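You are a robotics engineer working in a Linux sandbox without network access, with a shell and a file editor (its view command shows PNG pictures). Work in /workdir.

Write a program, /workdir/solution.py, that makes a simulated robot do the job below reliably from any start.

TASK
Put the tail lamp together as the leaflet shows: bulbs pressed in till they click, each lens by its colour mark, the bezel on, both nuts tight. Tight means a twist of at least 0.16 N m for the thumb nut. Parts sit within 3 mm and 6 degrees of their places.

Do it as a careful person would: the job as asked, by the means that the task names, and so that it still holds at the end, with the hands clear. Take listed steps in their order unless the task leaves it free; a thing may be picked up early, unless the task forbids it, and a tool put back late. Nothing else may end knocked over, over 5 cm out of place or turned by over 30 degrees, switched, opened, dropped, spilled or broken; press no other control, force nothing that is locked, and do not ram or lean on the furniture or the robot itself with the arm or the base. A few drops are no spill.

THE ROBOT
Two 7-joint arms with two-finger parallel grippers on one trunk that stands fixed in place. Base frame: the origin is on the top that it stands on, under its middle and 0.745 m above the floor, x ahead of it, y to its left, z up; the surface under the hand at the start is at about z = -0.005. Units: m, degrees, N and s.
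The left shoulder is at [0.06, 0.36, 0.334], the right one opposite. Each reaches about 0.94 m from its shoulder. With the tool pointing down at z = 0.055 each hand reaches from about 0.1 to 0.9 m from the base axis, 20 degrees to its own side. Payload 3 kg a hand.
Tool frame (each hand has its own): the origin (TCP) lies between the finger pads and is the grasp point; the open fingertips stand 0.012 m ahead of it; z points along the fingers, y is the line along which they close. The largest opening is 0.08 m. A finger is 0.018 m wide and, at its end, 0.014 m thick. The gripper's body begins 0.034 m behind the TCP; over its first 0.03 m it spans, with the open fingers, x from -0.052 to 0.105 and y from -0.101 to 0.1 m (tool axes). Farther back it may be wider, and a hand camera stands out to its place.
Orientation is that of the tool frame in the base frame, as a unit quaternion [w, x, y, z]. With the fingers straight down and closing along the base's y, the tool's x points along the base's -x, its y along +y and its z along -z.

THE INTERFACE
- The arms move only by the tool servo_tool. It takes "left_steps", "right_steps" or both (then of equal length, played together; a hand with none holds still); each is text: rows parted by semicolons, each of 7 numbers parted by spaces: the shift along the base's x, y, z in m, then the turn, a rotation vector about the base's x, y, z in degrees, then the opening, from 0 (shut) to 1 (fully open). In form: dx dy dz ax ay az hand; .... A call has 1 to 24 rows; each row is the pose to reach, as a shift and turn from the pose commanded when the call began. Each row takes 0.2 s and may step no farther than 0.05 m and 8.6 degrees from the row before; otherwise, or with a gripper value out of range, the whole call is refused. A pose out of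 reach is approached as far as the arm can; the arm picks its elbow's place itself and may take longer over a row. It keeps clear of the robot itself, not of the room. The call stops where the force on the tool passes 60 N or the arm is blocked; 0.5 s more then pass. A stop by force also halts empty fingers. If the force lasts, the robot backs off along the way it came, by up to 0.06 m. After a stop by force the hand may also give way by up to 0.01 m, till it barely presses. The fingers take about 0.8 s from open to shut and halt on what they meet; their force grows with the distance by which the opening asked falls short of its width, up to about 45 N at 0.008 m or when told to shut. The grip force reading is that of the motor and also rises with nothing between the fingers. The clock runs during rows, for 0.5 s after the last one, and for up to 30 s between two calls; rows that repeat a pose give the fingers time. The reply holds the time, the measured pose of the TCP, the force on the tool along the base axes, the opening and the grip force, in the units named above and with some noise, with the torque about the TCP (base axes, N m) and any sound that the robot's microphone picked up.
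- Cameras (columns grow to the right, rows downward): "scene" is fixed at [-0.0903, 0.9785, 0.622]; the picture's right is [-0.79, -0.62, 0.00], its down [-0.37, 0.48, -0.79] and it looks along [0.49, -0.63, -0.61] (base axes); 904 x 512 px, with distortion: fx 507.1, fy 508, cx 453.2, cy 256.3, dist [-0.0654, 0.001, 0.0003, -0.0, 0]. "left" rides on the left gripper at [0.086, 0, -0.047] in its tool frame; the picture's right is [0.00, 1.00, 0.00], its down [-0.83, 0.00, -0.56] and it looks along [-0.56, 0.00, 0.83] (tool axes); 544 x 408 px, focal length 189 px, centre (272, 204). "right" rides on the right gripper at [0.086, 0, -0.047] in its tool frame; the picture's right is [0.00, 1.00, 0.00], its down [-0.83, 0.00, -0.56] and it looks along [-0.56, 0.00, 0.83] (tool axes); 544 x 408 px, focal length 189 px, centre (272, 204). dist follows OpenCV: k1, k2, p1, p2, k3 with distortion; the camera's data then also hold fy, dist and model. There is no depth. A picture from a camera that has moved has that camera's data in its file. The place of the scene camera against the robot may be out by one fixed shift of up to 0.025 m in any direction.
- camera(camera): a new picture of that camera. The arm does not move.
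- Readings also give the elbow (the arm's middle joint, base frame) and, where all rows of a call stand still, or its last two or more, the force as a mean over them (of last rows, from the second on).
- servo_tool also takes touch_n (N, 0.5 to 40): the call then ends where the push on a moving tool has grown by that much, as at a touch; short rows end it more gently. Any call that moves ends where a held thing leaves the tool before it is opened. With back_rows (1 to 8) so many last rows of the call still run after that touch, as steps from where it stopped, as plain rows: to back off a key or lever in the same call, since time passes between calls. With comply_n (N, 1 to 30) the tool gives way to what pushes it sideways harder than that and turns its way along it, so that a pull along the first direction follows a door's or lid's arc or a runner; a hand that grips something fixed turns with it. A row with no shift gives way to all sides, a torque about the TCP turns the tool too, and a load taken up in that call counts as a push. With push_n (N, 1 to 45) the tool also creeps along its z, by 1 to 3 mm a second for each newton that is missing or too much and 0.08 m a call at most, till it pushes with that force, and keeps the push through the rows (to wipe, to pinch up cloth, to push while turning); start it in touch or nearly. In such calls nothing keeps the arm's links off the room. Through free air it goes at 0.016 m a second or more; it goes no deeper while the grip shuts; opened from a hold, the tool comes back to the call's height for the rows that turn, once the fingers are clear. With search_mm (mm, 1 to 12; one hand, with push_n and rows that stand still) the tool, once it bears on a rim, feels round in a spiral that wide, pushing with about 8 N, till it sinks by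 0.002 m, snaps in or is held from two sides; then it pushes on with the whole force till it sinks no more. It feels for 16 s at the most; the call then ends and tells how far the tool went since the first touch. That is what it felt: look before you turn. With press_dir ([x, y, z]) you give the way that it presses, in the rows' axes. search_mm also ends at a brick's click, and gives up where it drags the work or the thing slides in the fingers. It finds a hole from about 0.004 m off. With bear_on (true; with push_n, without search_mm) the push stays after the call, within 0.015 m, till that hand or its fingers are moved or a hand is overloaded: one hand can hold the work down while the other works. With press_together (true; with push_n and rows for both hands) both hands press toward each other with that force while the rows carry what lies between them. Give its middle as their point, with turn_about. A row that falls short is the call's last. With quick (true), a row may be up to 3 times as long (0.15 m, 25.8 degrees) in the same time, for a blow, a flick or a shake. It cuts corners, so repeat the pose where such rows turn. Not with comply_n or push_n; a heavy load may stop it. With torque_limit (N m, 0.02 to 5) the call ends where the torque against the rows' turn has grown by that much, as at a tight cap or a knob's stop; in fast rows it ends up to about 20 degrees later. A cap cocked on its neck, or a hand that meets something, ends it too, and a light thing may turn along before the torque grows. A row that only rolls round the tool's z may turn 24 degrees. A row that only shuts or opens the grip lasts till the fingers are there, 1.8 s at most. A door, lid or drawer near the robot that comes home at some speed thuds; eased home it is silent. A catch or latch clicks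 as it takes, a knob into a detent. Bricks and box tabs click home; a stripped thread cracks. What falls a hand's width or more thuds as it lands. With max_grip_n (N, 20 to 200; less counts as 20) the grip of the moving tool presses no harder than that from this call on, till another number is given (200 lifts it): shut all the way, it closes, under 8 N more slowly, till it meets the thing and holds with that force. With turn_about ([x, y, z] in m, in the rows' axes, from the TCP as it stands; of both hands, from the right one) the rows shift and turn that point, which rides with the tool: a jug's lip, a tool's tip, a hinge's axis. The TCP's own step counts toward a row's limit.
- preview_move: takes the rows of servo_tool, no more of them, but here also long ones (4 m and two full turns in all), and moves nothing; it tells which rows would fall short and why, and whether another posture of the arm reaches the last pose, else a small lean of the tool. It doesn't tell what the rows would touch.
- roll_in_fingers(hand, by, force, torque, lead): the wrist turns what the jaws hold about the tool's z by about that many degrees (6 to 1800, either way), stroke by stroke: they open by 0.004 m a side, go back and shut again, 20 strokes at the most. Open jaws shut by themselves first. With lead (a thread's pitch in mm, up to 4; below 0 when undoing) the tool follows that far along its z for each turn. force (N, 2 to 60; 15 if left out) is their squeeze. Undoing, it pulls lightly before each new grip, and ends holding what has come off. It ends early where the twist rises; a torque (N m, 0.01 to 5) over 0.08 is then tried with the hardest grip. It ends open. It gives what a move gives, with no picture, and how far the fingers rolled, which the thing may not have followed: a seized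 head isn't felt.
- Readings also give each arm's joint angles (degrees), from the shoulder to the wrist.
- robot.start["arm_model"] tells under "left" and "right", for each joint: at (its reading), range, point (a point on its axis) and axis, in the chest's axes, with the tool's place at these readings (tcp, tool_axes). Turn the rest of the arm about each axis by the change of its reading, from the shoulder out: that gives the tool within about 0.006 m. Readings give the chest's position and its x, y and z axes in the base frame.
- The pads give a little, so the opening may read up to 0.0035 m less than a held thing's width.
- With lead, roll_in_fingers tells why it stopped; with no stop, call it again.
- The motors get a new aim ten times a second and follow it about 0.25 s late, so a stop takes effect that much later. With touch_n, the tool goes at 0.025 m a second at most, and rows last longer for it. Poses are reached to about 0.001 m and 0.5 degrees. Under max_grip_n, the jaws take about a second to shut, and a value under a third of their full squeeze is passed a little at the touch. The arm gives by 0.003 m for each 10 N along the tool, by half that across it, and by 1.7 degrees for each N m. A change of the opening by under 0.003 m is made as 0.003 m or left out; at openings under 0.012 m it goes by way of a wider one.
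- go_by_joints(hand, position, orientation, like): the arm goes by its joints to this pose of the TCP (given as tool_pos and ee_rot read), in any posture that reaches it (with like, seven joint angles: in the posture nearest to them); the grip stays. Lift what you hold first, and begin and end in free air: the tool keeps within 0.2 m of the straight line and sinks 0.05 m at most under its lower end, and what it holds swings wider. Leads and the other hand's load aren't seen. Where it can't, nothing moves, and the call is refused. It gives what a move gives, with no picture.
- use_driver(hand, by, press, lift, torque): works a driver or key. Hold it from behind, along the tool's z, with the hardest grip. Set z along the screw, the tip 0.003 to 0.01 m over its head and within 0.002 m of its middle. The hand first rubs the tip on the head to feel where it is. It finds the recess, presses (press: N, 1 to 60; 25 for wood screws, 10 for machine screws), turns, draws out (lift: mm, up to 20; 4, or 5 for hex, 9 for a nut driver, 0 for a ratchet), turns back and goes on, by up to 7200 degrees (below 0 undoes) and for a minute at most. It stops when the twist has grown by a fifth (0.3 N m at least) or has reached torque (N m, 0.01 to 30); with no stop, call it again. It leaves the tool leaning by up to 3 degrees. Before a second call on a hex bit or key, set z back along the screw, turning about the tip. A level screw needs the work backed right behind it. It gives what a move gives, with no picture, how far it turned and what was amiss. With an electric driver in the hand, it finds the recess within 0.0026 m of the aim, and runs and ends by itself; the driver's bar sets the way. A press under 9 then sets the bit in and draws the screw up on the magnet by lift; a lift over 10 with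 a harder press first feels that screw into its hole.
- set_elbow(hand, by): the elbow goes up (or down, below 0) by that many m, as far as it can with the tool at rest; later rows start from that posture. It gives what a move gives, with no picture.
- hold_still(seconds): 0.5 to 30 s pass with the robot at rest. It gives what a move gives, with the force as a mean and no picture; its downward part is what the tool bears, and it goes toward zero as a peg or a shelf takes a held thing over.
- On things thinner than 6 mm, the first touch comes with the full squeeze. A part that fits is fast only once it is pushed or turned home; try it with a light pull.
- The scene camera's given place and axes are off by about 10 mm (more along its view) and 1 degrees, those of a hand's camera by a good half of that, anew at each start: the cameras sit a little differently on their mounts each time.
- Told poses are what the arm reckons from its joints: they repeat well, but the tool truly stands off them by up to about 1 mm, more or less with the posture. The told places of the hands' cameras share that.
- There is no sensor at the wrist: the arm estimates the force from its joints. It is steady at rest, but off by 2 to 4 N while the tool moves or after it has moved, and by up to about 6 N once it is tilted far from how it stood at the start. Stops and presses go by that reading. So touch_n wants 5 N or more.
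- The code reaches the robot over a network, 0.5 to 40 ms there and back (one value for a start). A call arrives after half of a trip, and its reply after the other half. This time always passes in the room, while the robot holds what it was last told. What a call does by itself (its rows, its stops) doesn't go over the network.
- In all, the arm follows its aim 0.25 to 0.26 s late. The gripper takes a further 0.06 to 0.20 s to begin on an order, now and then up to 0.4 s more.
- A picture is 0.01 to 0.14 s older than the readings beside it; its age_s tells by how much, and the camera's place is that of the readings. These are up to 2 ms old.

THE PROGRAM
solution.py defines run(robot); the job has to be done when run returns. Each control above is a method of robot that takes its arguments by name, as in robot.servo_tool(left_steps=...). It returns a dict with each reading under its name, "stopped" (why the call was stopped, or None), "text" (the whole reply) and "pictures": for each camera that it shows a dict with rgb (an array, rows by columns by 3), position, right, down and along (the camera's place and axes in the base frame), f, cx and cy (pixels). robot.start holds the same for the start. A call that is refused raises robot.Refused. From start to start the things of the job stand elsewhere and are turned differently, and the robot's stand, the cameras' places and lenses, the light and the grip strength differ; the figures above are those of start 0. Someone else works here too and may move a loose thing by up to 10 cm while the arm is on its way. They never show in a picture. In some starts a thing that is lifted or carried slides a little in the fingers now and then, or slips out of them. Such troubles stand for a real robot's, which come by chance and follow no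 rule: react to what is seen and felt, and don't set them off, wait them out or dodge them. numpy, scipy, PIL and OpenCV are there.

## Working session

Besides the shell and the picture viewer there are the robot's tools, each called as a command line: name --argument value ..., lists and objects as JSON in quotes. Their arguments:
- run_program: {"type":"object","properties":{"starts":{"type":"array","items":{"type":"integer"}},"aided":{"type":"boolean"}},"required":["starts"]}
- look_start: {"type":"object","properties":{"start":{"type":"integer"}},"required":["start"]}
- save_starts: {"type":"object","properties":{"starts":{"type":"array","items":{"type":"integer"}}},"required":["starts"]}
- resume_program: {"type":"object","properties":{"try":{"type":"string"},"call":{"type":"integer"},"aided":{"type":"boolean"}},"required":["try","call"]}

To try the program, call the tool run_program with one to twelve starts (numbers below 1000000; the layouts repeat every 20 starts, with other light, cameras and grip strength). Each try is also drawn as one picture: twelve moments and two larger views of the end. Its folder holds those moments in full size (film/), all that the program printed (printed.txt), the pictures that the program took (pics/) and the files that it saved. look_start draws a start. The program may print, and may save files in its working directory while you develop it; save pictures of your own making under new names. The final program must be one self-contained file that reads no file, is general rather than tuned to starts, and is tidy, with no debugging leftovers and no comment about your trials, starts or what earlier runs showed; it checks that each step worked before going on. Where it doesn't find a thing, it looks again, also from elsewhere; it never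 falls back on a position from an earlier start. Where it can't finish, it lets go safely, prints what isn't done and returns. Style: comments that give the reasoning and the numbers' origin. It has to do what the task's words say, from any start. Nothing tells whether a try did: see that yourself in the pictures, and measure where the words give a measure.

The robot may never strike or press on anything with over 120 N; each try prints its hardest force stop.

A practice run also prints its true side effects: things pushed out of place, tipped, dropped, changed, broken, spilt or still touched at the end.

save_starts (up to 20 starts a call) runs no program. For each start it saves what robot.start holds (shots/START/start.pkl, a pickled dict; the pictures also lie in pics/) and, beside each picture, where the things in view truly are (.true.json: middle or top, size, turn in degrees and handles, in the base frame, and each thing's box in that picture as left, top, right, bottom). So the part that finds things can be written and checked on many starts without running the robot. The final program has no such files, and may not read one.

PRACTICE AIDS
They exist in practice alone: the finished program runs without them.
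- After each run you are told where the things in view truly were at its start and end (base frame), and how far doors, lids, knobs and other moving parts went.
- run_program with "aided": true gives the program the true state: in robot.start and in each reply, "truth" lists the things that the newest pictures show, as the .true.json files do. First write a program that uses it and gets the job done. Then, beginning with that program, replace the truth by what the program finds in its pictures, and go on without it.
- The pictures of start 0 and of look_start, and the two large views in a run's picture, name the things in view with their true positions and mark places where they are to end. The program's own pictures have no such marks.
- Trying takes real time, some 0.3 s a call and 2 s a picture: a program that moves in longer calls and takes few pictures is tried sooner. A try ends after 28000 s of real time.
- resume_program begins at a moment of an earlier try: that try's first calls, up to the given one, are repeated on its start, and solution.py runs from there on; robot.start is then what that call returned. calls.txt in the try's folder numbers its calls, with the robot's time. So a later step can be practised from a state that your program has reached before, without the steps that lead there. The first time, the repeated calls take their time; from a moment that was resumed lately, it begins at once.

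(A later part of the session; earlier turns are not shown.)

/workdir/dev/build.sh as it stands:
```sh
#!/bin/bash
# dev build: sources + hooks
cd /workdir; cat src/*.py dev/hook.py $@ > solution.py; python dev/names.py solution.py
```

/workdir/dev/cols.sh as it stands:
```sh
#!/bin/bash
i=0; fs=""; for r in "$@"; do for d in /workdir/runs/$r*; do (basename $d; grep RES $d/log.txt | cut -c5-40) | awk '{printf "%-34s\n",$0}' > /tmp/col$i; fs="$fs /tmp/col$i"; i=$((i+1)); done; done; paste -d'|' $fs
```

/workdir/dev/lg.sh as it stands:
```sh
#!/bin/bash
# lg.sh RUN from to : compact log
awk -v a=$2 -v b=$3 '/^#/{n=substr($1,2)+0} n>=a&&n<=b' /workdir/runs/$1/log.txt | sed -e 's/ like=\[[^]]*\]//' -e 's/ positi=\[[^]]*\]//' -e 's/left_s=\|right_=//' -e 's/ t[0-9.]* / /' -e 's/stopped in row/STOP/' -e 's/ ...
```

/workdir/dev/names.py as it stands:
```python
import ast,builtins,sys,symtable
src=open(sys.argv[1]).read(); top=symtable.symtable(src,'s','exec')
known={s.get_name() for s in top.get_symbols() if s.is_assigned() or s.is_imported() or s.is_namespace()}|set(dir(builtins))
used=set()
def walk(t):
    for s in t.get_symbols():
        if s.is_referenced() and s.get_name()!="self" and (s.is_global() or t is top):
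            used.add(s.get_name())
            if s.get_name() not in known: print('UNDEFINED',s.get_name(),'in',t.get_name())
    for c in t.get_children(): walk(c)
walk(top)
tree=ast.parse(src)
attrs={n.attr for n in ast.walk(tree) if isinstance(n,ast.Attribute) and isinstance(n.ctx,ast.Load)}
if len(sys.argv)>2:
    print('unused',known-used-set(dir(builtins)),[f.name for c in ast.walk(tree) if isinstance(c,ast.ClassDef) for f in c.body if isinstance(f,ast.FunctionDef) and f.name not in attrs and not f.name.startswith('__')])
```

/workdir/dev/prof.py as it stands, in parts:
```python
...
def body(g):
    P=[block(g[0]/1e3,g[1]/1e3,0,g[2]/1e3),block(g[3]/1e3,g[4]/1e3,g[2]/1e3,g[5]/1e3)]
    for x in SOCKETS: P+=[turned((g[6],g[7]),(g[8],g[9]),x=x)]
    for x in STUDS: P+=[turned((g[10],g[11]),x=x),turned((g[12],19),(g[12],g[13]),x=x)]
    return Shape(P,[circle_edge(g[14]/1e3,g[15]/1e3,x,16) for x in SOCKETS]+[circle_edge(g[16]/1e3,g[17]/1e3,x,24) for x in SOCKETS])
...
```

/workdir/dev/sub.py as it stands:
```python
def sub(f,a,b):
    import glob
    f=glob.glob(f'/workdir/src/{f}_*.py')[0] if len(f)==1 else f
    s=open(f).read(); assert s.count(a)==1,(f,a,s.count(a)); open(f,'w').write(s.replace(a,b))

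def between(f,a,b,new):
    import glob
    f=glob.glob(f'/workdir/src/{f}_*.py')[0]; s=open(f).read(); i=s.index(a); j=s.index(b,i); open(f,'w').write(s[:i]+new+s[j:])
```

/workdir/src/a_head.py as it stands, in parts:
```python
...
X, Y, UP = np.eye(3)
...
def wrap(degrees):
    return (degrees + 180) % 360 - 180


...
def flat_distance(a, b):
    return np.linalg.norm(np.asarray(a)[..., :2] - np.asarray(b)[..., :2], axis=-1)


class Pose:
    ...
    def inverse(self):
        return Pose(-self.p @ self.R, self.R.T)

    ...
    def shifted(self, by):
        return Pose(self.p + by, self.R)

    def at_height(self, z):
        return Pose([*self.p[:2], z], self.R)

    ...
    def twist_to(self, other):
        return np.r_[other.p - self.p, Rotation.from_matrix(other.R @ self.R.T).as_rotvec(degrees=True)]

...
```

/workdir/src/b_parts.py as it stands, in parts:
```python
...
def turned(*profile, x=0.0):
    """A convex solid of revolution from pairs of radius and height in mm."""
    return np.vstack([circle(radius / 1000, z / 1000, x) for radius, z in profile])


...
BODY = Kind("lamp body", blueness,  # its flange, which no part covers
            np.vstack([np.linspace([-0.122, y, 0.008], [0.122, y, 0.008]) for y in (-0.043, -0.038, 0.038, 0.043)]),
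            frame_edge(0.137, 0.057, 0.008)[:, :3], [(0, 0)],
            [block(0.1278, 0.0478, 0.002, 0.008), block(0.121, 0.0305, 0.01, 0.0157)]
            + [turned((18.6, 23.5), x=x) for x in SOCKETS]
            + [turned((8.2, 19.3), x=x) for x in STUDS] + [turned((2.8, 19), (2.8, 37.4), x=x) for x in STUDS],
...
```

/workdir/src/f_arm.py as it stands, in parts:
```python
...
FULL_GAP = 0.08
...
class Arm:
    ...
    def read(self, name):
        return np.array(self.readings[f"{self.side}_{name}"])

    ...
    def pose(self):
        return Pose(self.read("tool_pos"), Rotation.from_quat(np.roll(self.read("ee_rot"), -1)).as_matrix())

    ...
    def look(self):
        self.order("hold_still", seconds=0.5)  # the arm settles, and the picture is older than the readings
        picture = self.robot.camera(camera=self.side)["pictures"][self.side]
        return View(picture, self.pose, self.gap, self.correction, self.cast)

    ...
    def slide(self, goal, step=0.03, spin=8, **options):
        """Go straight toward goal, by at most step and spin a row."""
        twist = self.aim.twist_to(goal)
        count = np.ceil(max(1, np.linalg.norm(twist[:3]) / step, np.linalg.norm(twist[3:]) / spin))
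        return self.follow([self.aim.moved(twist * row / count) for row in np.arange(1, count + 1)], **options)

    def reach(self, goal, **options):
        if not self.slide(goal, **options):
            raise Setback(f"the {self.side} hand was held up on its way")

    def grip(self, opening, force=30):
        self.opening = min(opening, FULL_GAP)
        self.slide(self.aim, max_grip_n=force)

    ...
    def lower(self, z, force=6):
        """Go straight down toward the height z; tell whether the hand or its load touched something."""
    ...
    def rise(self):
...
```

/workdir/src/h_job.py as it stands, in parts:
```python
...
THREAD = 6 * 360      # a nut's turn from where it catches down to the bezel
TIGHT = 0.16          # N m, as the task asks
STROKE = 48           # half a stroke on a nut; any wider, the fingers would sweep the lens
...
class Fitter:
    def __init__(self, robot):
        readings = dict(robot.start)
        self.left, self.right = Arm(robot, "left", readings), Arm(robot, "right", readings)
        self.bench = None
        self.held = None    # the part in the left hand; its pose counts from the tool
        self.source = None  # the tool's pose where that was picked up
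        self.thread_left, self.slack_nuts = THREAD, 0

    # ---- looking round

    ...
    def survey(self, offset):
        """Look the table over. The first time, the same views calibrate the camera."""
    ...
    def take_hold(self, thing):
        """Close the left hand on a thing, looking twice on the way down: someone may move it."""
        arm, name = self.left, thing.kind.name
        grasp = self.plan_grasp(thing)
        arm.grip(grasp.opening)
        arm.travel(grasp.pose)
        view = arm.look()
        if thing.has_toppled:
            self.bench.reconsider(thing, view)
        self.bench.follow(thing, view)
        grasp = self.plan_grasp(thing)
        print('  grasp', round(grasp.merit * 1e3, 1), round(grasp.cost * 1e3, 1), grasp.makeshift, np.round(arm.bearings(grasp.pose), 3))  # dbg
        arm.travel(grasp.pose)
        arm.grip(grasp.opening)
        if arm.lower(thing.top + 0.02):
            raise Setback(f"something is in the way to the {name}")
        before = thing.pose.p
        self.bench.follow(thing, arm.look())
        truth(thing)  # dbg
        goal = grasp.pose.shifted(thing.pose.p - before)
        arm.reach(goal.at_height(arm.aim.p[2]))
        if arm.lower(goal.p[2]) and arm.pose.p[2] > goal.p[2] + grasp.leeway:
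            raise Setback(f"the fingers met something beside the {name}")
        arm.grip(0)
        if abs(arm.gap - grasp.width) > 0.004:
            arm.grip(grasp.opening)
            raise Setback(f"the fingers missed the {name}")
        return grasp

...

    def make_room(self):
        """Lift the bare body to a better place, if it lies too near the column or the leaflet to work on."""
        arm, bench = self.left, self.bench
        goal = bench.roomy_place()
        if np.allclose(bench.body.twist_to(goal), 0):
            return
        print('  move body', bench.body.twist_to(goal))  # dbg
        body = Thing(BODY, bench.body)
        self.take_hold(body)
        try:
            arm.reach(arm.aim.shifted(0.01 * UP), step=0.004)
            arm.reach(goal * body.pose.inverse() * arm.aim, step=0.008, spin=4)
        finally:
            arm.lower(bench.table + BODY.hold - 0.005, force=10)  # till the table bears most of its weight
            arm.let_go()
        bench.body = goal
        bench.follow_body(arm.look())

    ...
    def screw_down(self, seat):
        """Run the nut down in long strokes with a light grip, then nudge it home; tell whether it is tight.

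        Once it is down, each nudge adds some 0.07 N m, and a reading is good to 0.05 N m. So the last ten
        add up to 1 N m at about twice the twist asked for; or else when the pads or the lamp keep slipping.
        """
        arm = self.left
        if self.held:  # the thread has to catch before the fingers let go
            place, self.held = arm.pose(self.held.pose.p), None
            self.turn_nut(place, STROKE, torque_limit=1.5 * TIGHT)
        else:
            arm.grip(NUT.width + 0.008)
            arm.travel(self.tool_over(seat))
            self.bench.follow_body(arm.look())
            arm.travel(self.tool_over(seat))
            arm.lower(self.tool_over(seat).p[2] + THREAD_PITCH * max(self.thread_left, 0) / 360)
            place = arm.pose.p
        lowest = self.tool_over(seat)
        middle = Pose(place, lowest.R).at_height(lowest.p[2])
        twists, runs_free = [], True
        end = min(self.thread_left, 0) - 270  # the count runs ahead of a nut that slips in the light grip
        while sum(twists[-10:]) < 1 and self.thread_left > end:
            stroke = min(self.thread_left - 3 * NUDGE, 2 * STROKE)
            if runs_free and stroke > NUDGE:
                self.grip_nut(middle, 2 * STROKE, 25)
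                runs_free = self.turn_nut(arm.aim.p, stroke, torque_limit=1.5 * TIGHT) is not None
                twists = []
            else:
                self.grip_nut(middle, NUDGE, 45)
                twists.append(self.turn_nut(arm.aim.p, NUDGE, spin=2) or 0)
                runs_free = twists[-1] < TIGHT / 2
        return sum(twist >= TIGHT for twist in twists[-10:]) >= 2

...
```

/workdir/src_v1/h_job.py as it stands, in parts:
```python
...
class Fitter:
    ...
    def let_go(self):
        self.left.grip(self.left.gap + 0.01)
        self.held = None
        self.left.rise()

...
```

```bash
cd /workdir && dev/lg.sh 065_start413 840 1026 300 | grep -E 'max_gr=(25|45)|touch|go_by' | sed -e 's/ F\[.* q/ q/' -e 's/l 1x.*->//' | awk 'NR<14||NR%3==0'; for d in runs/056* runs/065*; do echo $(basename $d) $(awk '/^  stops/{f=1;last=prev} /^#/{prev=$0} /^==|^The tail/{if(f){print last};f=0}' $d/log.txt | sed -e 's/.*-> //' -e 's/ F\[.* q/ q/'); done
```

```text
#841 l 21x[0 0 -0.0607 0 0 0 0.48] touch_=6 -> [0.2012 0.5036 0.0348] q[-40 14 12 164 134 -4 7]  
#845 l 6x[0 0 -0.0152 0 0 0 0.48] touch_=6 -> [0.2016 0.5036 0.02] q[-30 18 1 162 138 0 4]  
#849 go_by l -> [0.2858 0.2203 0.1199] q[-18 10 56 150 161 -26 -64]  
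#857 l 8x[0 0 -0.022 0 0 0 0] touch_=6 -> [0.259 0.2368 0.0487] q[13 16 33 159 132 -12 -26] STOP 6 changed  
#861  [0.2589 0.2372 0.0432] q[20 17 22 156 145 -11 5]  
#864  [0.259 0.2372 0.0431] q[17 17 27 157 137 -11 -3]  
#868  [0.2592 0.2372 0.0413] q[21 17 22 156 143 -10 8]  
#871  [0.2595 0.2367 0.0404] q[19 17 27 158 132 -10 -2]  
#875  [0.2588 0.2378 0.0412] q[22 17 22 157 141 -10 11]  
#879  [0.2588 0.2374 0.0411] q[21 16 23 157 140 -10 12]  
#882  [0.2591 0.2374 0.0409] q[16 16 30 160 127 -10 0]  
#886  [0.2589 0.2371 0.0415] q[20 16 24 158 138 -10 15]  
#890  [0.2589 0.2371 0.0409] q[18 16 28 159 132 -10 22]  
#898  [0.2585 0.2368 0.0406] q[17 17 28 158 132 -10 22]  
#909  [0.2584 0.2376 0.0403] q[17 16 30 160 128 -10 26]  
#921  [0.2587 0.2372 0.0392] q[21 16 26 159 132 -9 23]  
#932  [0.2588 0.2368 0.0396] q[22 17 22 156 141 -10 11]  
#943  [0.2586 0.2371 0.0389] q[21 17 25 158 133 -10 0]  
#955  [0.2584 0.2371 0.0381] q[24 17 21 157 140 -10 13]  
#966  [0.2584 0.2374 0.0377] q[22 16 27 161 122 -8 1]  
#978  [0.2589 0.2372 0.0374] q[23 17 21 157 138 -9 14]  
#989  [0.2589 0.2369 0.037] q[23 17 23 158 134 -9 20]  
#999  [0.2592 0.2369 0.0361] q[23 17 25 160 125 -9 4]  
#1008  [0.2594 0.2372 0.037] q[21 16 28 162 116 -8 -3]  
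#1017  [0.2595 0.2371 0.0368] q[23 15 28 165 107 -7 -10]  
056_start300 [0.2919 0.3612 0.0434] q[-16 15 32 161 123 -10 6] stopped in row 4 (left hand): the torque grew by the amount [0.2909 0.3609 0.0378] q[-5 14 24 165 112 -6 28] stopped in row 3 (left hand): the torque grew by the amount [0.3725 0.1616 0.038] q[28 15 3 159 -6 6 -22] stopped in row 2 (left hand): the torque grew by the amount
056_start301 [0.355 0.247 0.035] q[14 12 1 168 -20 0 -24] stopped in row 2 (left hand): the torque grew by the amount [0.2745 0.4487 0.034] q[-20 14 18 165 109 -5 10] stopped in row 2 (left hand): the torque grew by the amount
056_start302 [0.3784 0.1463 0.0384] q[31 16 2 157 -4 7 -25] stopped in row 3 (left hand): the torque grew by the amount [0.2918 0.3447 0.0379] q[14 15 -28 162 -118 -8 -132] stopped in row 2 (left hand): the torque grew by the amount
056_start303 [0.3336 0.384 0.0416] q[-35 23 43 154 120 -18 -6] stopped in row 2 (left hand): the torque grew by the amount [0.3655 0.1701 0.0417] q[29 13 2 161 -4 5 -37] stopped in row 2 (left hand): the torque grew by the amount
056_start304 [0.2537 0.0911 0.0354] q[46 13 3 165 -18 2 -62] stopped in row 6 (left hand): the torque grew by the amount [0.3882 0.2589 0.036] q[5 14 6 163 -21 4 -88] stopped in row 3 (left hand): the torque grew by the amount
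056_start305 [0.4043 0.2353 0.0379] q[5 15 9 159 -23 6 -93] stopped in row 4 (left hand): the torque grew by the amount [0.2516 0.0813 0.039] q[45 13 5 164 -17 3 -57] stopped in row 2 (left hand): the torque grew by the amount
056_start306 [0.2269 0.0647 0.0376] q[32 31 39 139 129 -25 -10] stopped in row 2 (left hand): the torque grew by the amount [0.3766 0.2185 0.0373] q[14 14 5 162 -22 4 -86] stopped in row 3 (left hand): the torque grew by the amount
056_start307 [0.4154 0.0938 0.0393] q[33 21 3 146 -4 14 34] stopped in row 2 (left hand): the torque grew by the amount [0.2063 0.1461 0.0387] q[83 21 -42 158 -112 -15 -31] stopped in row 3 (left hand): the torque grew by the amount
056_start308 [0.3825 0.249 0.0335] q[17 14 1 164 -4 2 -31] stopped in row 2 (left hand): the torque grew by the amount [0.2805 0.4408 0.0329] q[-17 14 16 165 107 -4 19] stopped in row 2 (left hand): the torque grew by the amount
056_start309 [0.2331 0.1412 0.0375] q[15 27 50 155 108 -21 -9] [0.2331 0.1411 0.0396] q[30 22 33 150 132 -16 -14] stopped in row 2 (left hand): the torque grew by the amount [0.376 0.303 0.0382] q[39 29 -40 143 -127 -23 -8] stopped in row 8 (left hand): the torque grew by the amount
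065_start401 [0.3567 0.2475 0.0349] q[19 12 -1 168 -10 0 -50] [0.2779 0.4498 0.0334] q[-28 16 24 163 112 -7 -5]
065_start409
065_start411 [0.1827 0.1079 0.0424] q[32 24 44 152 120 -19 -14] [0.3835 0.188 0.0431] q[35 14 -4 160 10 7 -107]
065_start413 [0.3641 0.4265 0.0367] q[-45 30 45 146 119 -23 -82] [0.2598 0.2368 0.0362] q[30 14 22 166 103 -6 -22] [0.2593 0.2368 0.0367] q[23 15 27 163 115 -8 -34]
065_start417 [0.4035 0.1939 0.0369] q[13 16 8 157 -19 8 -66] [0.2976 0.3818 0.0377] q[4 18 -21 156 -141 -10 -111]
065_start419 [0.3916 0.2541 0.036] q[15 14 1 163 -5 3 -105] [0.2574 0.0857 0.0361] q[21 33 45 140 121 -27 -43]
```

```bash
cd /workdir && cat > dev/t6.py <<'EOF'

def _run(robot):
    f=Fitter(robot); a=f.left; a.opening=.0306
    a.reach(a.aim.turned(80)); a.rise()
EOF
dev/build.sh dev/t6.py; dev/lg.sh 065_start417 700 822 300 | grep -E 'max_gr=(25|45)|touch|go_by|torque' | sed -e 's/ F\[.* q/ q/' | cut -c1-130 | tail -32
```

```text
#754 l 12x[0 0 -0.0003 -0 0 -96 0] torque=0.24 -> [0.2985 0.3815 0.0388] q[0 18 -11 152 -160 -10 -139]  
#757 l 1x[0 0 0 0 0 0 0] max_gr=25 -> [0.2974 0.3818 0.0393] q[12 17 -33 160 -120 -10 -92]  
#758 l 12x[0 0 -0.0003 -0 0 -96 0] torque=0.24 -> [0.2982 0.3816 0.039] q[-1 18 -10 153 -162 -10 -137]  
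#761 l 1x[0 0 0 0 0 0 0] max_gr=25 -> [0.2977 0.3809 0.039] q[12 17 -32 160 -121 -10 -90]  
#762 l 12x[0 0 -0.0003 -0 0 -96 0] torque=0.24 -> [0.2978 0.3807 0.0387] q[0 18 -10 152 -162 -10 -136]  
#765 l 1x[0 0 0 0 0 0 0] max_gr=25 -> [0.2977 0.3812 0.0382] q[11 17 -32 160 -122 -10 -90]  
#766 l 12x[0 0 -0.0003 -0 0 -96 0] torque=0.24 -> [0.2977 0.3813 0.0382] q[10 17 -30 159 -125 -10 -94] STOP 3 (left hand): the tor
#768 l 1x[0 0 0 0 0 0 0] max_gr=45 -> [0.2978 0.3813 0.0381] q[10 17 -30 159 -124 -10 -94]  
#772 l 1x[0 0 0 0 0 0 0] max_gr=25 -> [0.2972 0.3818 0.0383] q[10 17 -31 160 -121 -10 -91]  
#773 l 12x[0 0 -0.0003 0 -0 -96 0] torque=0.24 -> [0.2973 0.382 0.0383] q[7 17 -27 158 -129 -10 -99] STOP 3 (left hand): the torqu
#775 l 1x[0 0 0 0 0 0 0] max_gr=45 -> [0.2973 0.382 0.0382] q[7 17 -27 158 -129 -10 -99]  
#779 l 1x[0 0 0 0 0 0 0] max_gr=25 -> [0.2978 0.3813 0.0385] q[11 17 -32 160 -122 -10 -90]  
#780 l 12x[0 0 -0.0003 0 -0 -96 0] torque=0.24 -> [0.298 0.3811 0.0382] q[0 18 -10 152 -163 -10 -135]  
#783 l 1x[0 0 0 0 0 0 0] max_gr=25 -> [0.2974 0.3818 0.0383] q[11 17 -32 160 -122 -10 -89]  
#784 l 12x[0 0 -0.0003 -0 0 -96 0] torque=0.24 -> [0.298 0.3817 0.0382] q[0 18 -10 152 -163 -10 -135]  
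#787 l 1x[0 0 0 0 0 0 0] max_gr=25 -> [0.2975 0.3812 0.0376] q[10 17 -31 160 -122 -10 -89]  
#788 l 1x[0 0 -0 0 0 -7.74 0] torque=0.24 -> [0.2975 0.3812 0.0376] q[9 17 -29 159 -126 -10 -93]  
#790 l 1x[0 0 0 0 0 0 0] max_gr=45 -> [0.2975 0.3812 0.0375] q[8 17 -29 159 -126 -10 -93]  
#793 l 1x[0 0 0 0 0 0 0] max_gr=45 -> [0.2975 0.3812 0.0374] q[8 17 -27 158 -128 -10 -96]  
#796 l 1x[0 0 0 0 0 0 0] max_gr=45 -> [0.2975 0.3813 0.0373] q[7 17 -26 158 -131 -10 -99]  
#799 l 1x[0 0 0 0 0 0 0] max_gr=45 -> [0.2974 0.3813 0.0373] q[7 18 -25 157 -134 -10 -102]  
#802 l 1x[0 0 0 0 0 0 0] max_gr=45 -> [0.2977 0.3818 0.0384] q[7 18 -25 156 -136 -10 -104]  
#805 l 1x[0 0 0 0 0 0 0] max_gr=45 -> [0.2977 0.3819 0.0379] q[4 18 -22 156 -139 -10 -108]  
#814 go_by l -> [0.2229 0.1513 0.1197] q[99 9 -52 150 -164 -26 -85]  
#815 go_by l -> [0.1974 0.0892 0.1162] q[94 6 -46 152 -140 -19 -79]  
#816 go_by l -> [0.2 0.0383 0.1235] q[89 4 -41 155 -116 -12 -74]  
#817 go_by l -> [0.2222 0.0105 0.1331] q[86 1 -36 158 -93 -6 -68]  
#818 go_by l -> [0.2506 0.0073 0.1398] q[84 -2 -35 160 -70 1 -62]  
#819 go_by l -> [0.2725 0.0269 0.1386] q[64 -4 -13 163 -45 8 -58]  
#820 go_by l -> [0.2784 0.0609 0.1318] q[59 -6 -7 166 -22 14 -52]  
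#821 go_by l -> [0.2654 0.0966 0.123] q[52 -9 0 168 1 21 -46]  
#822 go_by l -> [0.3663 0.6175 0.3201] q[-39 -25 -1 146 0 59 0]  
```

resume_program --try "065_start413" --call 1025

```text
start 413: the program ran to its end; ended at 1587 s after 3 calls; force stops 0; side effects: none; picture: runs/066_start413/film.png
truly, at the start (base frame, m): lamp body middle [0.309, 0.364, 0.012], turned -171.0 degrees; orange lens middle [0.314, 0.56, 0.021], turned -80.0 degrees; red lens middle [0.284, 0.727, 0.021], turned -80.0 degrees; white lens middle [0.309, 0.645, 0.021], turned -80.0 degrees; chrome bezel middle [0.32, 0.001, 0.008], turned 18.0 degrees; pearl bulb middle [0.172, 0.734, 0.008], turned 31.0 degrees; pearl bulb middle [0.159, 0.687, 0.008], turned 98.0 degrees; pearl bulb middle [0.166, 0.611, 0.008], turned 75.0 degrees; thumb nut middle [0.202, 0.503, 0.006], turned 53.0 degrees; thumb nut middle [0.324, -0.076, 0.006], turned -72.0 degrees; black parts tray middle [0.329, -0.027, 0.0], turned -72.0 degrees; tail lamp leaflet middle [0.568, 0.337, 0.126], turned -80.0 degrees; black parts tray middle [0.26, 0.636, 0.0], turned -80.0 degrees; red t-shirt middle [0.394, -0.268, 0.022], its own corners (two of the hem, then the upper outer ends) [[0.417, -0.274, -0.001], [0.386, -0.266, 0.05], [0.295, -0.285, -0.002], [0.488, -0.247, -0.002]], the middle of its top edge [0.288, -0.2, 0.001], 23% lying open; shallow basket middle [0.393, -0.255, 0.018], turned 10.0 degrees
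truly, at the end (base frame, m): lamp body middle [0.311, 0.331, 0.012], turned -119.0 degrees; orange lens middle [0.338, 0.38, 0.033], turned -170.0 degrees; red lens middle [0.311, 0.331, 0.033], turned -52.0 degrees; white lens middle [0.285, 0.282, 0.033], turned -19.0 degrees; chrome bezel middle [0.311, 0.332, 0.016], turned -119.0 degrees; pearl bulb middle [0.284, 0.282, 0.03], turned 72.0 degrees; pearl bulb middle [0.338, 0.38, 0.03], turned 61.0 degrees; pearl bulb middle [0.311, 0.331, 0.03], turned 95.0 degrees; thumb nut middle [0.259, 0.237, 0.029], turned -92.0 degrees; thumb nut middle [0.363, 0.426, 0.029], turned 78.0 degrees; black parts tray middle [0.329, -0.027, 0.0], turned -72.0 degrees; tail lamp leaflet middle [0.568, 0.337, 0.126], turned -80.0 degrees; black parts tray middle [0.26, 0.636, 0.0], turned -80.0 degrees
calls 3 shots 0 cpu 0
```

```bash
cd /workdir && dev/lg.sh 066_start413 0 10 300
```

```text
#1 l 10x[0 0 0 0 -0 80 0.38] -> [0.2592 0.2368 0.0361] F[-2.7 0.4 1.5] Tz0.07 g0.0309/0.1 q[24 17 22 157 136 -9 17]  
#2 l 4x[0 0 0.0704 0 0 0 0.38] -> [0.2582 0.237 0.1067] F[-1.6 0.9 0.4] Tz-0.04 g0.0309/0.1 q[-24 8 63 156 159 -22 -13]  
#3 l 1x[0.0015 -0.0001 -0.0002 -0.08 0.15 0.63 0.38] -> [0.2606 0.2372 0.1065] F[-2.2 0.8 0.4] Tz0.11 g0.0309/0.1 q[-25 9 63 155 159 -22 -14]  
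```

```bash
cd /workdir && grep -B1 -E '^  stops (50|45|64),' runs/065_start411/log.txt runs/065_start419/log.txt | cut -c1-200; grep -h -o 'max_gr=45.*g0.022[0-9]/[0-9.]*' runs/065_start411/log.txt | tail -1;  grep -h -o 'max_gr=45.*g0.022[0-9]/[0-9.]*' runs/065_start419/log.txt | tail -1
cat > dev/t6.py <<'EOF'

def _run(robot):
    f=Fitter(robot); a=f.left; a.opening=.0306
    def yaw():
        a.look(); t=min((t for t in TRUTH['now'] if 'nut' in t['name']),key=lambda t:flat_distance(t['centre'],a.pose.p)); b=[t for t in TRUTH['now'] if 'body' in t['name']][0]
        return t['yaw'],b['yaw']
    T=lambda:round(a.read('torque')[2]*100)
    y0=yaw(); rel=lambda y:(round(wrap(y0[0]-y0[1]-y[0]+y[1])),round(y0[1]-y[1]))
    for k in range(14):
        if k%5==4: a.reach(a.aim.turned(30))
        a.grip(0,200); t0=T(); F=a.read('finger_force')
        a.slide(a.aim.turned(-6),spin=2); t1=T(); fz=a.read('wrist_force')[2]; p=a.pose
        a.grip(.0306); t2=T(); w=p.twist_to(a.pose)[5]; r=rel(yaw())
        print(f'RES {6*k+6:3}{r[0]:3}/{r[1]} {t0:3}{t1:4}{t2:4} ={t1-t2:3} {w:4.1f}',a.sounds)
    print('RES grip',F)
EOF
dev/build.sh dev/t6.py
```

```text
runs/065_start411/log.txt-#626 t953.0 servo l left_s=1x[0 0 0 0 0 0 0.38] max_gr=30 -> [0.1827 0.1079 0.0424] F[2.5 -0.3 2.0] Tz-0.06 g0.0304/0.1 q[32 24 44 152 120 -19 -14]  
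runs/065_start411/log.txt:  stops 50, -22
--
runs/065_start411/log.txt-#809 t1266.6 servo l left_s=1x[0 0 0 0 0 0 0.38] max_gr=30 -> [0.3835 0.188 0.0431] F[1.6 0.5 -1.1] Tz-0.02 g0.0307/0.1 q[35 14 -4 160 10 7 -107]  
runs/065_start411/log.txt:  stops 45, -17
--
runs/065_start419/log.txt-#539 t834.2 servo l left_s=1x[0 0 0 0 0 0 0.38] max_gr=30 -> [0.3916 0.2541 0.036] F[0.5 2.1 -1.2] Tz-0.26 g0.0308/0.1 q[15 14 1 163 -5 3 -105]  
runs/065_start419/log.txt:  stops 64, -11
max_gr=45 -> [0.3834 0.1878 0.0431] F[0.9 2.0 -1.2] Tz0.19 g0.0227/37.7
max_gr=45 -> [0.2569 0.0857 0.0361] F[0.5 1.0 -0.8] Tz0.16 g0.0227/40.0
```

resume_program --try "065_start411" --call 626 --aided true

```text
start 411: the program ran to its end; ended at 1023 s after 74 calls; force stops 0; side effects: none; picture: runs/067_start411/film.png
truly, at the start (base frame, m): lamp body middle [0.283, 0.148, 0.018], turned 22.0 degrees; orange lens middle [0.357, 0.359, 0.027], turned -85.0 degrees; red lens middle [0.343, 0.528, 0.027], turned -85.0 degrees; white lens middle [0.36, 0.444, 0.027], turned -85.0 degrees; chrome bezel middle [0.329, -0.208, 0.014], turned 2.0 degrees; pearl bulb middle [0.285, 0.555, 0.015], turned 28.0 degrees; pearl bulb middle [0.255, 0.503, 0.015], turned 32.0 degrees; pearl bulb middle [0.297, 0.394, 0.015], turned 86.0 degrees; thumb nut middle [0.236, 0.318, 0.012], turned -57.0 degrees; thumb nut middle [0.312, -0.284, 0.012], turned -88.0 degrees; tail lamp leaflet middle [0.586, 0.053, 0.132], turned -85.0 degrees; black parts tray middle [0.31, 0.44, 0.006], turned -85.0 degrees; black parts tray middle [0.33, -0.238, 0.006], turned -88.0 degrees
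truly, at the end (base frame, m): lamp body middle [0.282, 0.149, 0.018], turned 21.0 degrees; orange lens middle [0.23, 0.129, 0.039], turned -175.0 degrees; chrome bezel middle [0.282, 0.149, 0.022], turned -159.0 degrees; thumb nut middle [0.236, 0.318, 0.012], turned -57.0 degrees; thumb nut middle [0.181, 0.11, 0.035], turned 5.0 degrees; red t-shirt middle [0.354, -0.472, 0.028], its own corners (two of the hem, then the upper outer ends) [[0.376, -0.482, 0.005], [0.346, -0.47, 0.056], [0.253, -0.48, 0.004], [0.449, -0.462, 0.004]], the middle of its top edge [0.255, -0.394, 0.007], 23% lying open; shallow basket middle [0.354, -0.459, 0.024], turned 5.0 degrees; black parts tray middle [0.31, 0.44, 0.006], turned -85.0 degrees; black parts tray middle [0.33, -0.238, 0.006], turned -88.0 degrees; tail lamp leaflet middle [0.586, 0.053, 0.132], turned -85.0 degrees
calls 74 shots 15 cpu 1
```

resume_program --try "065_start419" --call 539 --aided true

```text
start 419: the program ran to its end; ended at 897 s after 74 calls; force stops 0; side effects: none; picture: runs/068_start419/film.png
truly, at the start (base frame, m): lamp body middle [0.324, 0.169, 0.011], turned -129.0 degrees; orange lens middle [0.449, 0.381, 0.02], turned -94.0 degrees; red lens middle [0.461, 0.551, 0.02], turned -94.0 degrees; white lens middle [0.465, 0.466, 0.02], turned -94.0 degrees; chrome bezel middle [0.362, -0.181, 0.007], turned -10.0 degrees; pearl bulb middle [0.314, 0.581, 0.007], turned -74.0 degrees; pearl bulb middle [0.3, 0.467, 0.007], turned 161.0 degrees; pearl bulb middle [0.358, 0.438, 0.017], turned -94.0 degrees; thumb nut middle [0.353, 0.375, 0.005], turned -94.0 degrees; black parts tray middle [0.415, 0.469, -0.001], turned -94.0 degrees; black parts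 tray middle [0.357, -0.211, -0.001], turned -100.0 degrees
truly, at the end (base frame, m): lamp body middle [0.283, 0.253, 0.011], turned -180.0 degrees; orange lens middle [0.339, 0.253, 0.032], turned 133.0 degrees; red lens middle [0.283, 0.254, 0.032], turned 135.0 degrees; white lens middle [0.227, 0.253, 0.032], turned 115.0 degrees; chrome bezel middle [0.283, 0.253, 0.015], turned 180.0 degrees; thumb nut middle [0.353, 0.375, 0.005], turned -94.0 degrees; thumb nut middle [0.391, 0.253, 0.028], turned 170.0 degrees; black parts tray middle [0.415, 0.469, -0.001], turned -94.0 degrees; tail lamp leaflet middle [0.638, 0.089, 0.125], turned -96.0 degrees; red t-shirt middle [0.297, -0.44, 0.021], its own corners (two of the hem, then the upper outer ends) [[0.317, -0.453, -0.002], [0.29, -0.435, 0.049], [0.197, -0.427, -0.003], [0.393, -0.447, -0.003]], the middle of its top edge [0.215, -0.344, 0.0], 23% lying open; shallow basket middle [0.3, -0.427, 0.017], turned -6.0 degrees
calls 74 shots 15 cpu 1
```

resume_program --try "065_start413" --call 1025 --aided true

```text
start 413: the program ran to its end; ended at 1652 s after 74 calls; force stops 0; side effects: lamp lens white is still touched; picture: runs/069_start413/film.png
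truly, at the start (base frame, m): lamp body middle [0.309, 0.364, 0.012], turned -171.0 degrees; orange lens middle [0.314, 0.56, 0.021], turned -80.0 degrees; red lens middle [0.284, 0.727, 0.021], turned -80.0 degrees; white lens middle [0.309, 0.645, 0.021], turned -80.0 degrees; chrome bezel middle [0.32, 0.001, 0.008], turned 18.0 degrees; pearl bulb middle [0.172, 0.734, 0.008], turned 31.0 degrees; pearl bulb middle [0.159, 0.687, 0.008], turned 98.0 degrees; pearl bulb middle [0.166, 0.611, 0.008], turned 75.0 degrees; thumb nut middle [0.202, 0.503, 0.006], turned 53.0 degrees; thumb nut middle [0.324, -0.076, 0.006], turned -72.0 degrees; black parts tray middle [0.329, -0.027, 0.0], turned -72.0 degrees; tail lamp leaflet middle [0.568, 0.337, 0.126], turned -80.0 degrees; black parts tray middle [0.26, 0.636, 0.0], turned -80.0 degrees; red t-shirt middle [0.394, -0.268, 0.022], its own corners (two of the hem, then the upper outer ends) [[0.417, -0.274, -0.001], [0.386, -0.266, 0.05], [0.295, -0.285, -0.002], [0.488, -0.247, -0.002]], the middle of its top edge [0.288, -0.2, 0.001], 23% lying open; shallow basket middle [0.393, -0.255, 0.018], turned 10.0 degrees
truly, at the end (base frame, m): lamp body middle [0.31, 0.331, 0.012], turned -119.0 degrees; orange lens middle [0.338, 0.38, 0.033], turned -171.0 degrees; red lens middle [0.31, 0.331, 0.033], turned -52.0 degrees; white lens middle [0.283, 0.282, 0.033], turned -20.0 degrees; chrome bezel middle [0.31, 0.332, 0.016], turned -119.0 degrees; thumb nut middle [0.258, 0.237, 0.029], turned -112.0 degrees; thumb nut middle [0.363, 0.425, 0.029], turned 77.0 degrees; black parts tray middle [0.329, -0.027, 0.0], turned -72.0 degrees; tail lamp leaflet middle [0.568, 0.337, 0.126], turned -80.0 degrees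; black parts tray middle [0.26, 0.636, 0.0], turned -80.0 degrees
calls 74 shots 15 cpu 1
```

```bash
cd /workdir && sed -i 's/cut -c5-40/cut -c5-48/; s/%-34s/%-42s/' dev/cols.sh && dev/cols.sh 067 068 069
```

```text
067_start411                              |068_start419                              |069_start413                              
  6  5/0  -5  61   0 = 61  0.0            |  6  5/0 -16  31 -20 = 51 -0.8            |  6  5/0  -7  30  -2 = 32 -0.1            
 12  9/1  -2  72   9 = 63 -0.0            | 12  5/1 -23  38   7 = 31 -0.9            | 12  5/0  14  38  11 = 27 -0.0            
 18 11/1  17  67   4 = 63  0.2            | 18  5/1   2  34   5 = 29 -0.6            | 18  5/0 -14   4  12 = -8 -0.2            
 24 12/1   3  48   7 = 41 -0.1            | 24  5/1   3  34   8 = 26 -1.2            | 24  7/0 -21  56   7 = 49 -0.1            
 30 12/1  20  10  -8 = 18 -0.5            | 30  7/4   9  10 -11 = 21  0.0            | 30 10/0  22  51   8 = 43  0.0            
 36 12/1   8  24  -2 = 26  0.2            | 36  7/8 -10  29  -3 = 32 -0.8            | 36 15/0  14  65   6 = 59  0.2            
 42 12/1  -4  62   1 = 61 -0.1            | 42  8/13   0   0 -15 = 15 -0.5           | 42 17/0  21  61  10 = 51  0.1            
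 48 15/1  15  68 -11 = 79  0.1            | 48  7/19 -20   9  -4 = 13 -0.6           | 48 18/0  14  36   8 = 28 -0.1            
 54 15/1  -9  66 -14 = 80 -0.0            | 54  9/23  10  28  -6 = 34 -0.5           | 54 18/0  -6  29  18 = 11 -0.3            
 60 15/1 -14  54  -6 = 60 -0.3            | 60  9/29  -3  13  -2 = 15 -0.4           | 60 18/0 -10  23  20 =  3 -0.4            
 66 16/1 -32  40   5 = 35 -0.1            | 66  9/35   7  38  10 = 28 -0.5           | 66 18/0   3  56  21 = 35 -1.2            
 72 16/1   1  33  -5 = 38 -0.2            | 72  9/40   8  45   4 = 41 -0.6           | 72 19/0  36  67   9 = 58 -1.1            
 78 17/1 -25  67   0 = 67 -0.0            | 78  9/46  15   4 -10 = 14 -0.1           | 78 20/0  16  56   7 = 49 -0.9            
 84 17/1   1  82   5 = 77  0.1            | 84 10/51 -15  42  12 = 30 -0.5           | 84 20/0  13  30  15 = 15 -0.1            
grip 63.9                                 |grip 53.3                                 |grip 58.9                                 
```

```bash
cd /workdir && grep -n "sum(twists" src/h_job.py && python - <<'EOF'
exec(open('dev/sub.py').read())
sub('h','''        twists, runs_free = [], True
''','''        twists, runs_free, fold = [], True, arm.fold
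''')
sub('h','while sum(twists[-10:]) < 1 and','while sum(twists[-10:]) < 1.25 and')
sub('h','''        Once it is down, each nudge adds some 0.07 N m, and a reading is good to 0.05 N m. So the last ten
        add up to 1 N m at about twice the twist asked for; or else when the pads or the lamp keep slipping.
''','''        Once it is down, each nudge adds some 0.08 N m, and a reading is good to about as much. So the last
        ten are added up. They reach 1.25 N m at a twist of 0.4 N m, well over what is asked and half of what
        the thread bears; or at less, when the pads or the lamp keep slipping and no more is to be had.
''')
sub('h','''        return sum(twist >= TIGHT''','''        arm.reach(middle.turned(STROKE * fold))  # at the stroke's other end, a folded wrist has no room to rise
        return sum(twist >= TIGHT''')
sub('h','''        arm.grip(0)
        if abs(arm.gap - grasp.width) > 0.004:''','''        arm.grip(0, 60 if thing.kind is BODY else 30)
        if abs(arm.gap - grasp.width) > 0.004:''')
sub('h','''    def make_room(self):
        """Lift the bare body to a better place, if it lies too near the column or the leaflet to work on."""''','''    def make_room(self):
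        """Move the bare body to a better place, if it lies too near the column or the leaflet to work on.

        It is lifted and slid by turns: a body that is too slippery to be lifted is easy to slide.
        """''')
sub('h','''        try:
            arm.reach(arm.aim.shifted(0.01 * UP), step=0.004)
            arm.reach(goal * body.pose.inverse() * arm.aim, step=0.008, spin=4)
        finally:
            arm.lower(bench.table + BODY.hold - 0.005, force=10)  # till the table bears most of its weight
            arm.let_go()
''','''        lift = next(self.body_lifts)
        try:
            arm.reach(arm.aim.shifted(lift * UP), step=0.004)
            arm.reach(goal * body.pose.inverse() * arm.aim, step=0.008, spin=4)
            if lift:
                arm.lower(bench.table + BODY.hold - 0.005, force=10)  # till the table bears most of its weight
        finally:
            arm.grip(FULL_GAP)
            arm.rise()
''')
sub('h','''        self.thread_left, self.slack_nuts = THREAD, 0
''','''        self.thread_left, self.slack_nuts = THREAD, 0
        self.body_lifts = itertools.cycle([0.01, 0])
''')
EOF
cat > dev/t6.py <<'EOF'

def _run(robot):
    f=Fitter(robot); f.body_lifts=itertools.cycle([0])
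    for arm in (f.right, f.left): arm.slide(arm.aim.at_height(max(arm.aim.p[2], 0.32)))
    f.survey(0)
    try: f.make_room()
    except Setback as e: print('Setback',e)
EOF
dev/build.sh dev/t6.py; grep -l "move body" runs/0[456]*/log.txt | sed 's/.*start//; s/\/.*//' | awk '{print $1%20}' | sort -n | uniq -c
```

```text
407:        while sum(twists[-10:]) < 1 and self.thread_left > end:
      2 0
      3 1
      2 2
      2 8
      5 9
      3 10
      3 13
      3 15
      4 17
      2 18
```

run_program --starts '[409,413,417,410]' --aided true

```text
start 409: the program ran to its end; ended at 76 s after 51 calls; force stops 0; side effects: none; picture: runs/070_start409/film.png
truly, at the start (base frame, m): lamp body middle [0.312, 0.223, 0.015], turned 44.0 degrees; orange lens middle [0.314, 0.548, 0.024], turned -82.0 degrees; red lens middle [0.291, 0.716, 0.024], turned -82.0 degrees; white lens middle [0.312, 0.633, 0.024], turned -82.0 degrees; chrome bezel middle [0.323, -0.033, 0.011], turned 11.0 degrees; pearl bulb middle [0.207, 0.688, 0.012], turned 7.0 degrees; pearl bulb middle [0.204, 0.649, 0.021], turned -82.0 degrees; pearl bulb middle [0.245, 0.599, 0.012], turned 115.0 degrees; thumb nut middle [0.242, 0.457, 0.005], turned -6.0 degrees; thumb nut middle [0.318, -0.11, 0.009], turned -79.0 degrees; tail lamp leaflet middle [0.577, 0.242, 0.129], turned -80.0 degrees; black parts tray middle [0.263, 0.626, 0.003], turned -82.0 degrees; black parts tray middle [0.329, -0.062, 0.003], turned -79.0 degrees
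truly, at the end (base frame, m): lamp body middle [0.303, 0.222, 0.015], turned 48.0 degrees; orange lens middle [0.314, 0.548, 0.024], turned -82.0 degrees; red lens middle [0.291, 0.716, 0.024], turned -82.0 degrees; white lens middle [0.312, 0.633, 0.024], turned -82.0 degrees; pearl bulb middle [0.207, 0.688, 0.012], turned 7.0 degrees; pearl bulb middle [0.204, 0.649, 0.021], turned -82.0 degrees; pearl bulb middle [0.245, 0.599, 0.012], turned 115.0 degrees; thumb nut middle [0.242, 0.457, 0.005], turned -6.0 degrees; tail lamp leaflet middle [0.577, 0.242, 0.129], turned -80.0 degrees; black parts tray middle [0.329, -0.062, 0.003], turned -79.0 degrees; black parts tray middle [0.263, 0.626, 0.003], turned -82.0 degrees; red t-shirt middle [0.366, -0.297, 0.025], its own corners (two of the hem, then the upper outer ends) [[0.388, -0.305, 0.002], [0.358, -0.295, 0.053], [0.266, -0.309, 0.001], [0.46, -0.282, 0.001]], the middle of its top edge [0.263, -0.224, 0.004], 23% lying open
calls 51 shots 10 cpu 17

start 413: the program ran to its end; ended at 81 s after 51 calls; force stops 0; side effects: none; picture: runs/070_start413/film.png
truly, at the start (base frame, m): lamp body middle [0.309, 0.364, 0.012], turned -171.0 degrees; orange lens middle [0.314, 0.56, 0.021], turned -80.0 degrees; red lens middle [0.284, 0.727, 0.021], turned -80.0 degrees; white lens middle [0.309, 0.645, 0.021], turned -80.0 degrees; chrome bezel middle [0.32, 0.001, 0.008], turned 18.0 degrees; pearl bulb middle [0.172, 0.734, 0.008], turned 31.0 degrees; pearl bulb middle [0.159, 0.687, 0.008], turned 98.0 degrees; pearl bulb middle [0.166, 0.611, 0.008], turned 75.0 degrees; thumb nut middle [0.202, 0.503, 0.006], turned 53.0 degrees; thumb nut middle [0.324, -0.076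, 0.006], turned -72.0 degrees; black parts tray middle [0.329, -0.027, 0.0], turned -72.0 degrees; tail lamp leaflet middle [0.568, 0.337, 0.126], turned -80.0 degrees; black parts tray middle [0.26, 0.636, 0.0], turned -80.0 degrees; red t-shirt middle [0.394, -0.268, 0.022], its own corners (two of the hem, then the upper outer ends) [[0.417, -0.274, -0.001], [0.386, -0.266, 0.05], [0.295, -0.285, -0.002], [0.488, -0.247, -0.002]], the middle of its top edge [0.288, -0.2, 0.001], 23% lying open; shallow basket middle [0.393, -0.255, 0.018], turned 10.0 degrees
truly, at the end (base frame, m): lamp body middle [0.308, 0.326, 0.012], turned -124.0 degrees; orange lens middle [0.314, 0.56, 0.021], turned -80.0 degrees; red lens middle [0.284, 0.727, 0.021], turned -80.0 degrees; white lens middle [0.309, 0.645, 0.021], turned -80.0 degrees; chrome bezel middle [0.32, 0.001, 0.008], turned 18.0 degrees; pearl bulb middle [0.172, 0.734, 0.008], turned 31.0 degrees; pearl bulb middle [0.159, 0.687, 0.008], turned 98.0 degrees; pearl bulb middle [0.166, 0.611, 0.008], turned 75.0 degrees; thumb nut middle [0.202, 0.503, 0.006], turned 53.0 degrees; thumb nut middle [0.324, -0.076, 0.006], turned -72.0 degrees; tail lamp leaflet middle [0.568, 0.337, 0.126], turned -80.0 degrees; black parts tray middle [0.26, 0.636, 0.0], turned -80.0 degrees; black parts tray middle [0.329, -0.027, 0.0], turned -72.0 degrees
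calls 51 shots 10 cpu 17

start 417: the program ran to its end; ended at 78 s after 51 calls; force stops 0; side effects: none; picture: runs/070_start417/film.png
truly, at the start (base frame, m): lamp body middle [0.295, 0.29, 0.014], turned 155.0 degrees; orange lens middle [0.323, 0.559, 0.023], turned -80.0 degrees; red lens middle [0.292, 0.726, 0.023], turned -80.0 degrees; white lens middle [0.317, 0.644, 0.023], turned -80.0 degrees; chrome bezel middle [0.408, -0.004, 0.01], turned 5.0 degrees; pearl bulb middle [0.159, 0.731, 0.01], turned 23.0 degrees; pearl bulb middle [0.236, 0.642, 0.01], turned 176.0 degrees; pearl bulb middle [0.184, 0.561, 0.01], turned 177.0 degrees; thumb nut middle [0.195, 0.505, 0.008], turned 55.0 degrees; thumb nut middle [0.395, -0.081, 0.008], turned -85.0 degrees; tail lamp leaflet middle [0.577, 0.306, 0.128], turned -83.0 degrees; black parts tray middle [0.268, 0.635, 0.002], turned -80.0 degrees; black parts tray middle [0.411, -0.034, 0.002], turned -85.0 degrees; grommets box middle [0.125, 0.664, -0.133], turned -82.0 degrees; plug caps box middle [0.189, 0.671, -0.132], turned -86.0 degrees; toy coupe box middle [0.254, 0.68, -0.13], turned -81.0 degrees
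truly, at the end (base frame, m): lamp body middle [0.345, 0.289, 0.014], turned 120.0 degrees; orange lens middle [0.323, 0.559, 0.023], turned -80.0 degrees; red lens middle [0.292, 0.726, 0.023], turned -80.0 degrees; white lens middle [0.317, 0.644, 0.023], turned -80.0 degrees; chrome bezel middle [0.408, -0.004, 0.01], turned 5.0 degrees; pearl bulb middle [0.159, 0.731, 0.01], turned 23.0 degrees; pearl bulb middle [0.236, 0.642, 0.01], turned 176.0 degrees; pearl bulb middle [0.184, 0.561, 0.01], turned 177.0 degrees; thumb nut middle [0.195, 0.505, 0.008], turned 55.0 degrees; thumb nut middle [0.395, -0.081, 0.008], turned -85.0 degrees; tail lamp leaflet middle [0.577, 0.306, 0.128], turned -83.0 degrees; black parts tray middle [0.411, -0.034, 0.002], turned -85.0 degrees; black parts tray middle [0.268, 0.635, 0.002], turned -80.0 degrees; radiator grille middle [0.126, 0.422, -0.244], turned -91.0 degrees; red t-shirt middle [0.367, -0.287, 0.024], its own corners (two of the hem, then the upper outer ends) [[0.39, -0.295, 0.0], [0.36, -0.285, 0.052], [0.268, -0.298, 0.0], [0.462, -0.272, 0.0]], the middle of its top edge [0.266, -0.213, 0.002], 23% lying open
calls 51 shots 10 cpu 17

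start 410: the program ran to its end; ended at 69 s after 43 calls; force stops 0; side effects: none; picture: runs/070_start410/film.png
truly, at the start (base frame, m): lamp body middle [0.404, 0.291, 0.01], turned -73.0 degrees; orange lens middle [0.41, 0.494, 0.019], turned -90.0 degrees; red lens middle [0.409, 0.664, 0.019], turned -90.0 degrees; white lens middle [0.419, 0.579, 0.019], turned -90.0 degrees; chrome bezel middle [0.37, -0.069, 0.006], turned 2.0 degrees; pearl bulb middle [0.246, 0.684, 0.006], turned -168.0 degrees; pearl bulb middle [0.284, 0.604, 0.006], turned -100.0 degrees; pearl bulb middle [0.329, 0.523, 0.006], turned 156.0 degrees; thumb nut middle [0.3, 0.465, 0.004], turned -34.0 degrees; thumb nut middle [0.353, -0.144, 0.004], turned -88.0 degrees; tail lamp leaflet middle [0.612, 0.219, 0.123], turned -92.0 degrees; black parts tray middle [0.369, 0.579, -0.002], turned -90.0 degrees; black parts tray middle [0.371, -0.099, -0.002], turned -88.0 degrees
truly, at the end (base frame, m): lamp body middle [0.395, 0.291, 0.01], turned -75.0 degrees; orange lens middle [0.41, 0.494, 0.019], turned -90.0 degrees; red lens middle [0.409, 0.664, 0.019], turned -90.0 degrees; white lens middle [0.419, 0.579, 0.019], turned -90.0 degrees; chrome bezel middle [0.37, -0.069, 0.006], turned 2.0 degrees; pearl bulb middle [0.246, 0.684, 0.006], turned -168.0 degrees; pearl bulb middle [0.284, 0.604, 0.006], turned -100.0 degrees; pearl bulb middle [0.329, 0.523, 0.006], turned 156.0 degrees; thumb nut middle [0.3, 0.465, 0.004], turned -34.0 degrees; thumb nut middle [0.353, -0.144, 0.004], turned -88.0 degrees; tail lamp leaflet middle [0.612, 0.219, 0.123], turned -92.0 degrees; black parts tray middle [0.369, 0.579, -0.002], turned -90.0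 degrees; black parts tray middle [0.371, -0.099, -0.002], turned -88.0 degrees; red t-shirt middle [0.34, -0.334, 0.02], its own corners (two of the hem, then the upper outer ends) [[0.361, -0.345, -0.004], [0.332, -0.331, 0.048], [0.239, -0.334, -0.004], [0.436, -0.331, -0.004]], the middle of its top edge [0.248, -0.248, -0.002], 23% lying open; shallow basket middle [0.341, -0.321, 0.016], turned 0.0 degrees
calls 43 shots 10 cpu 19
```

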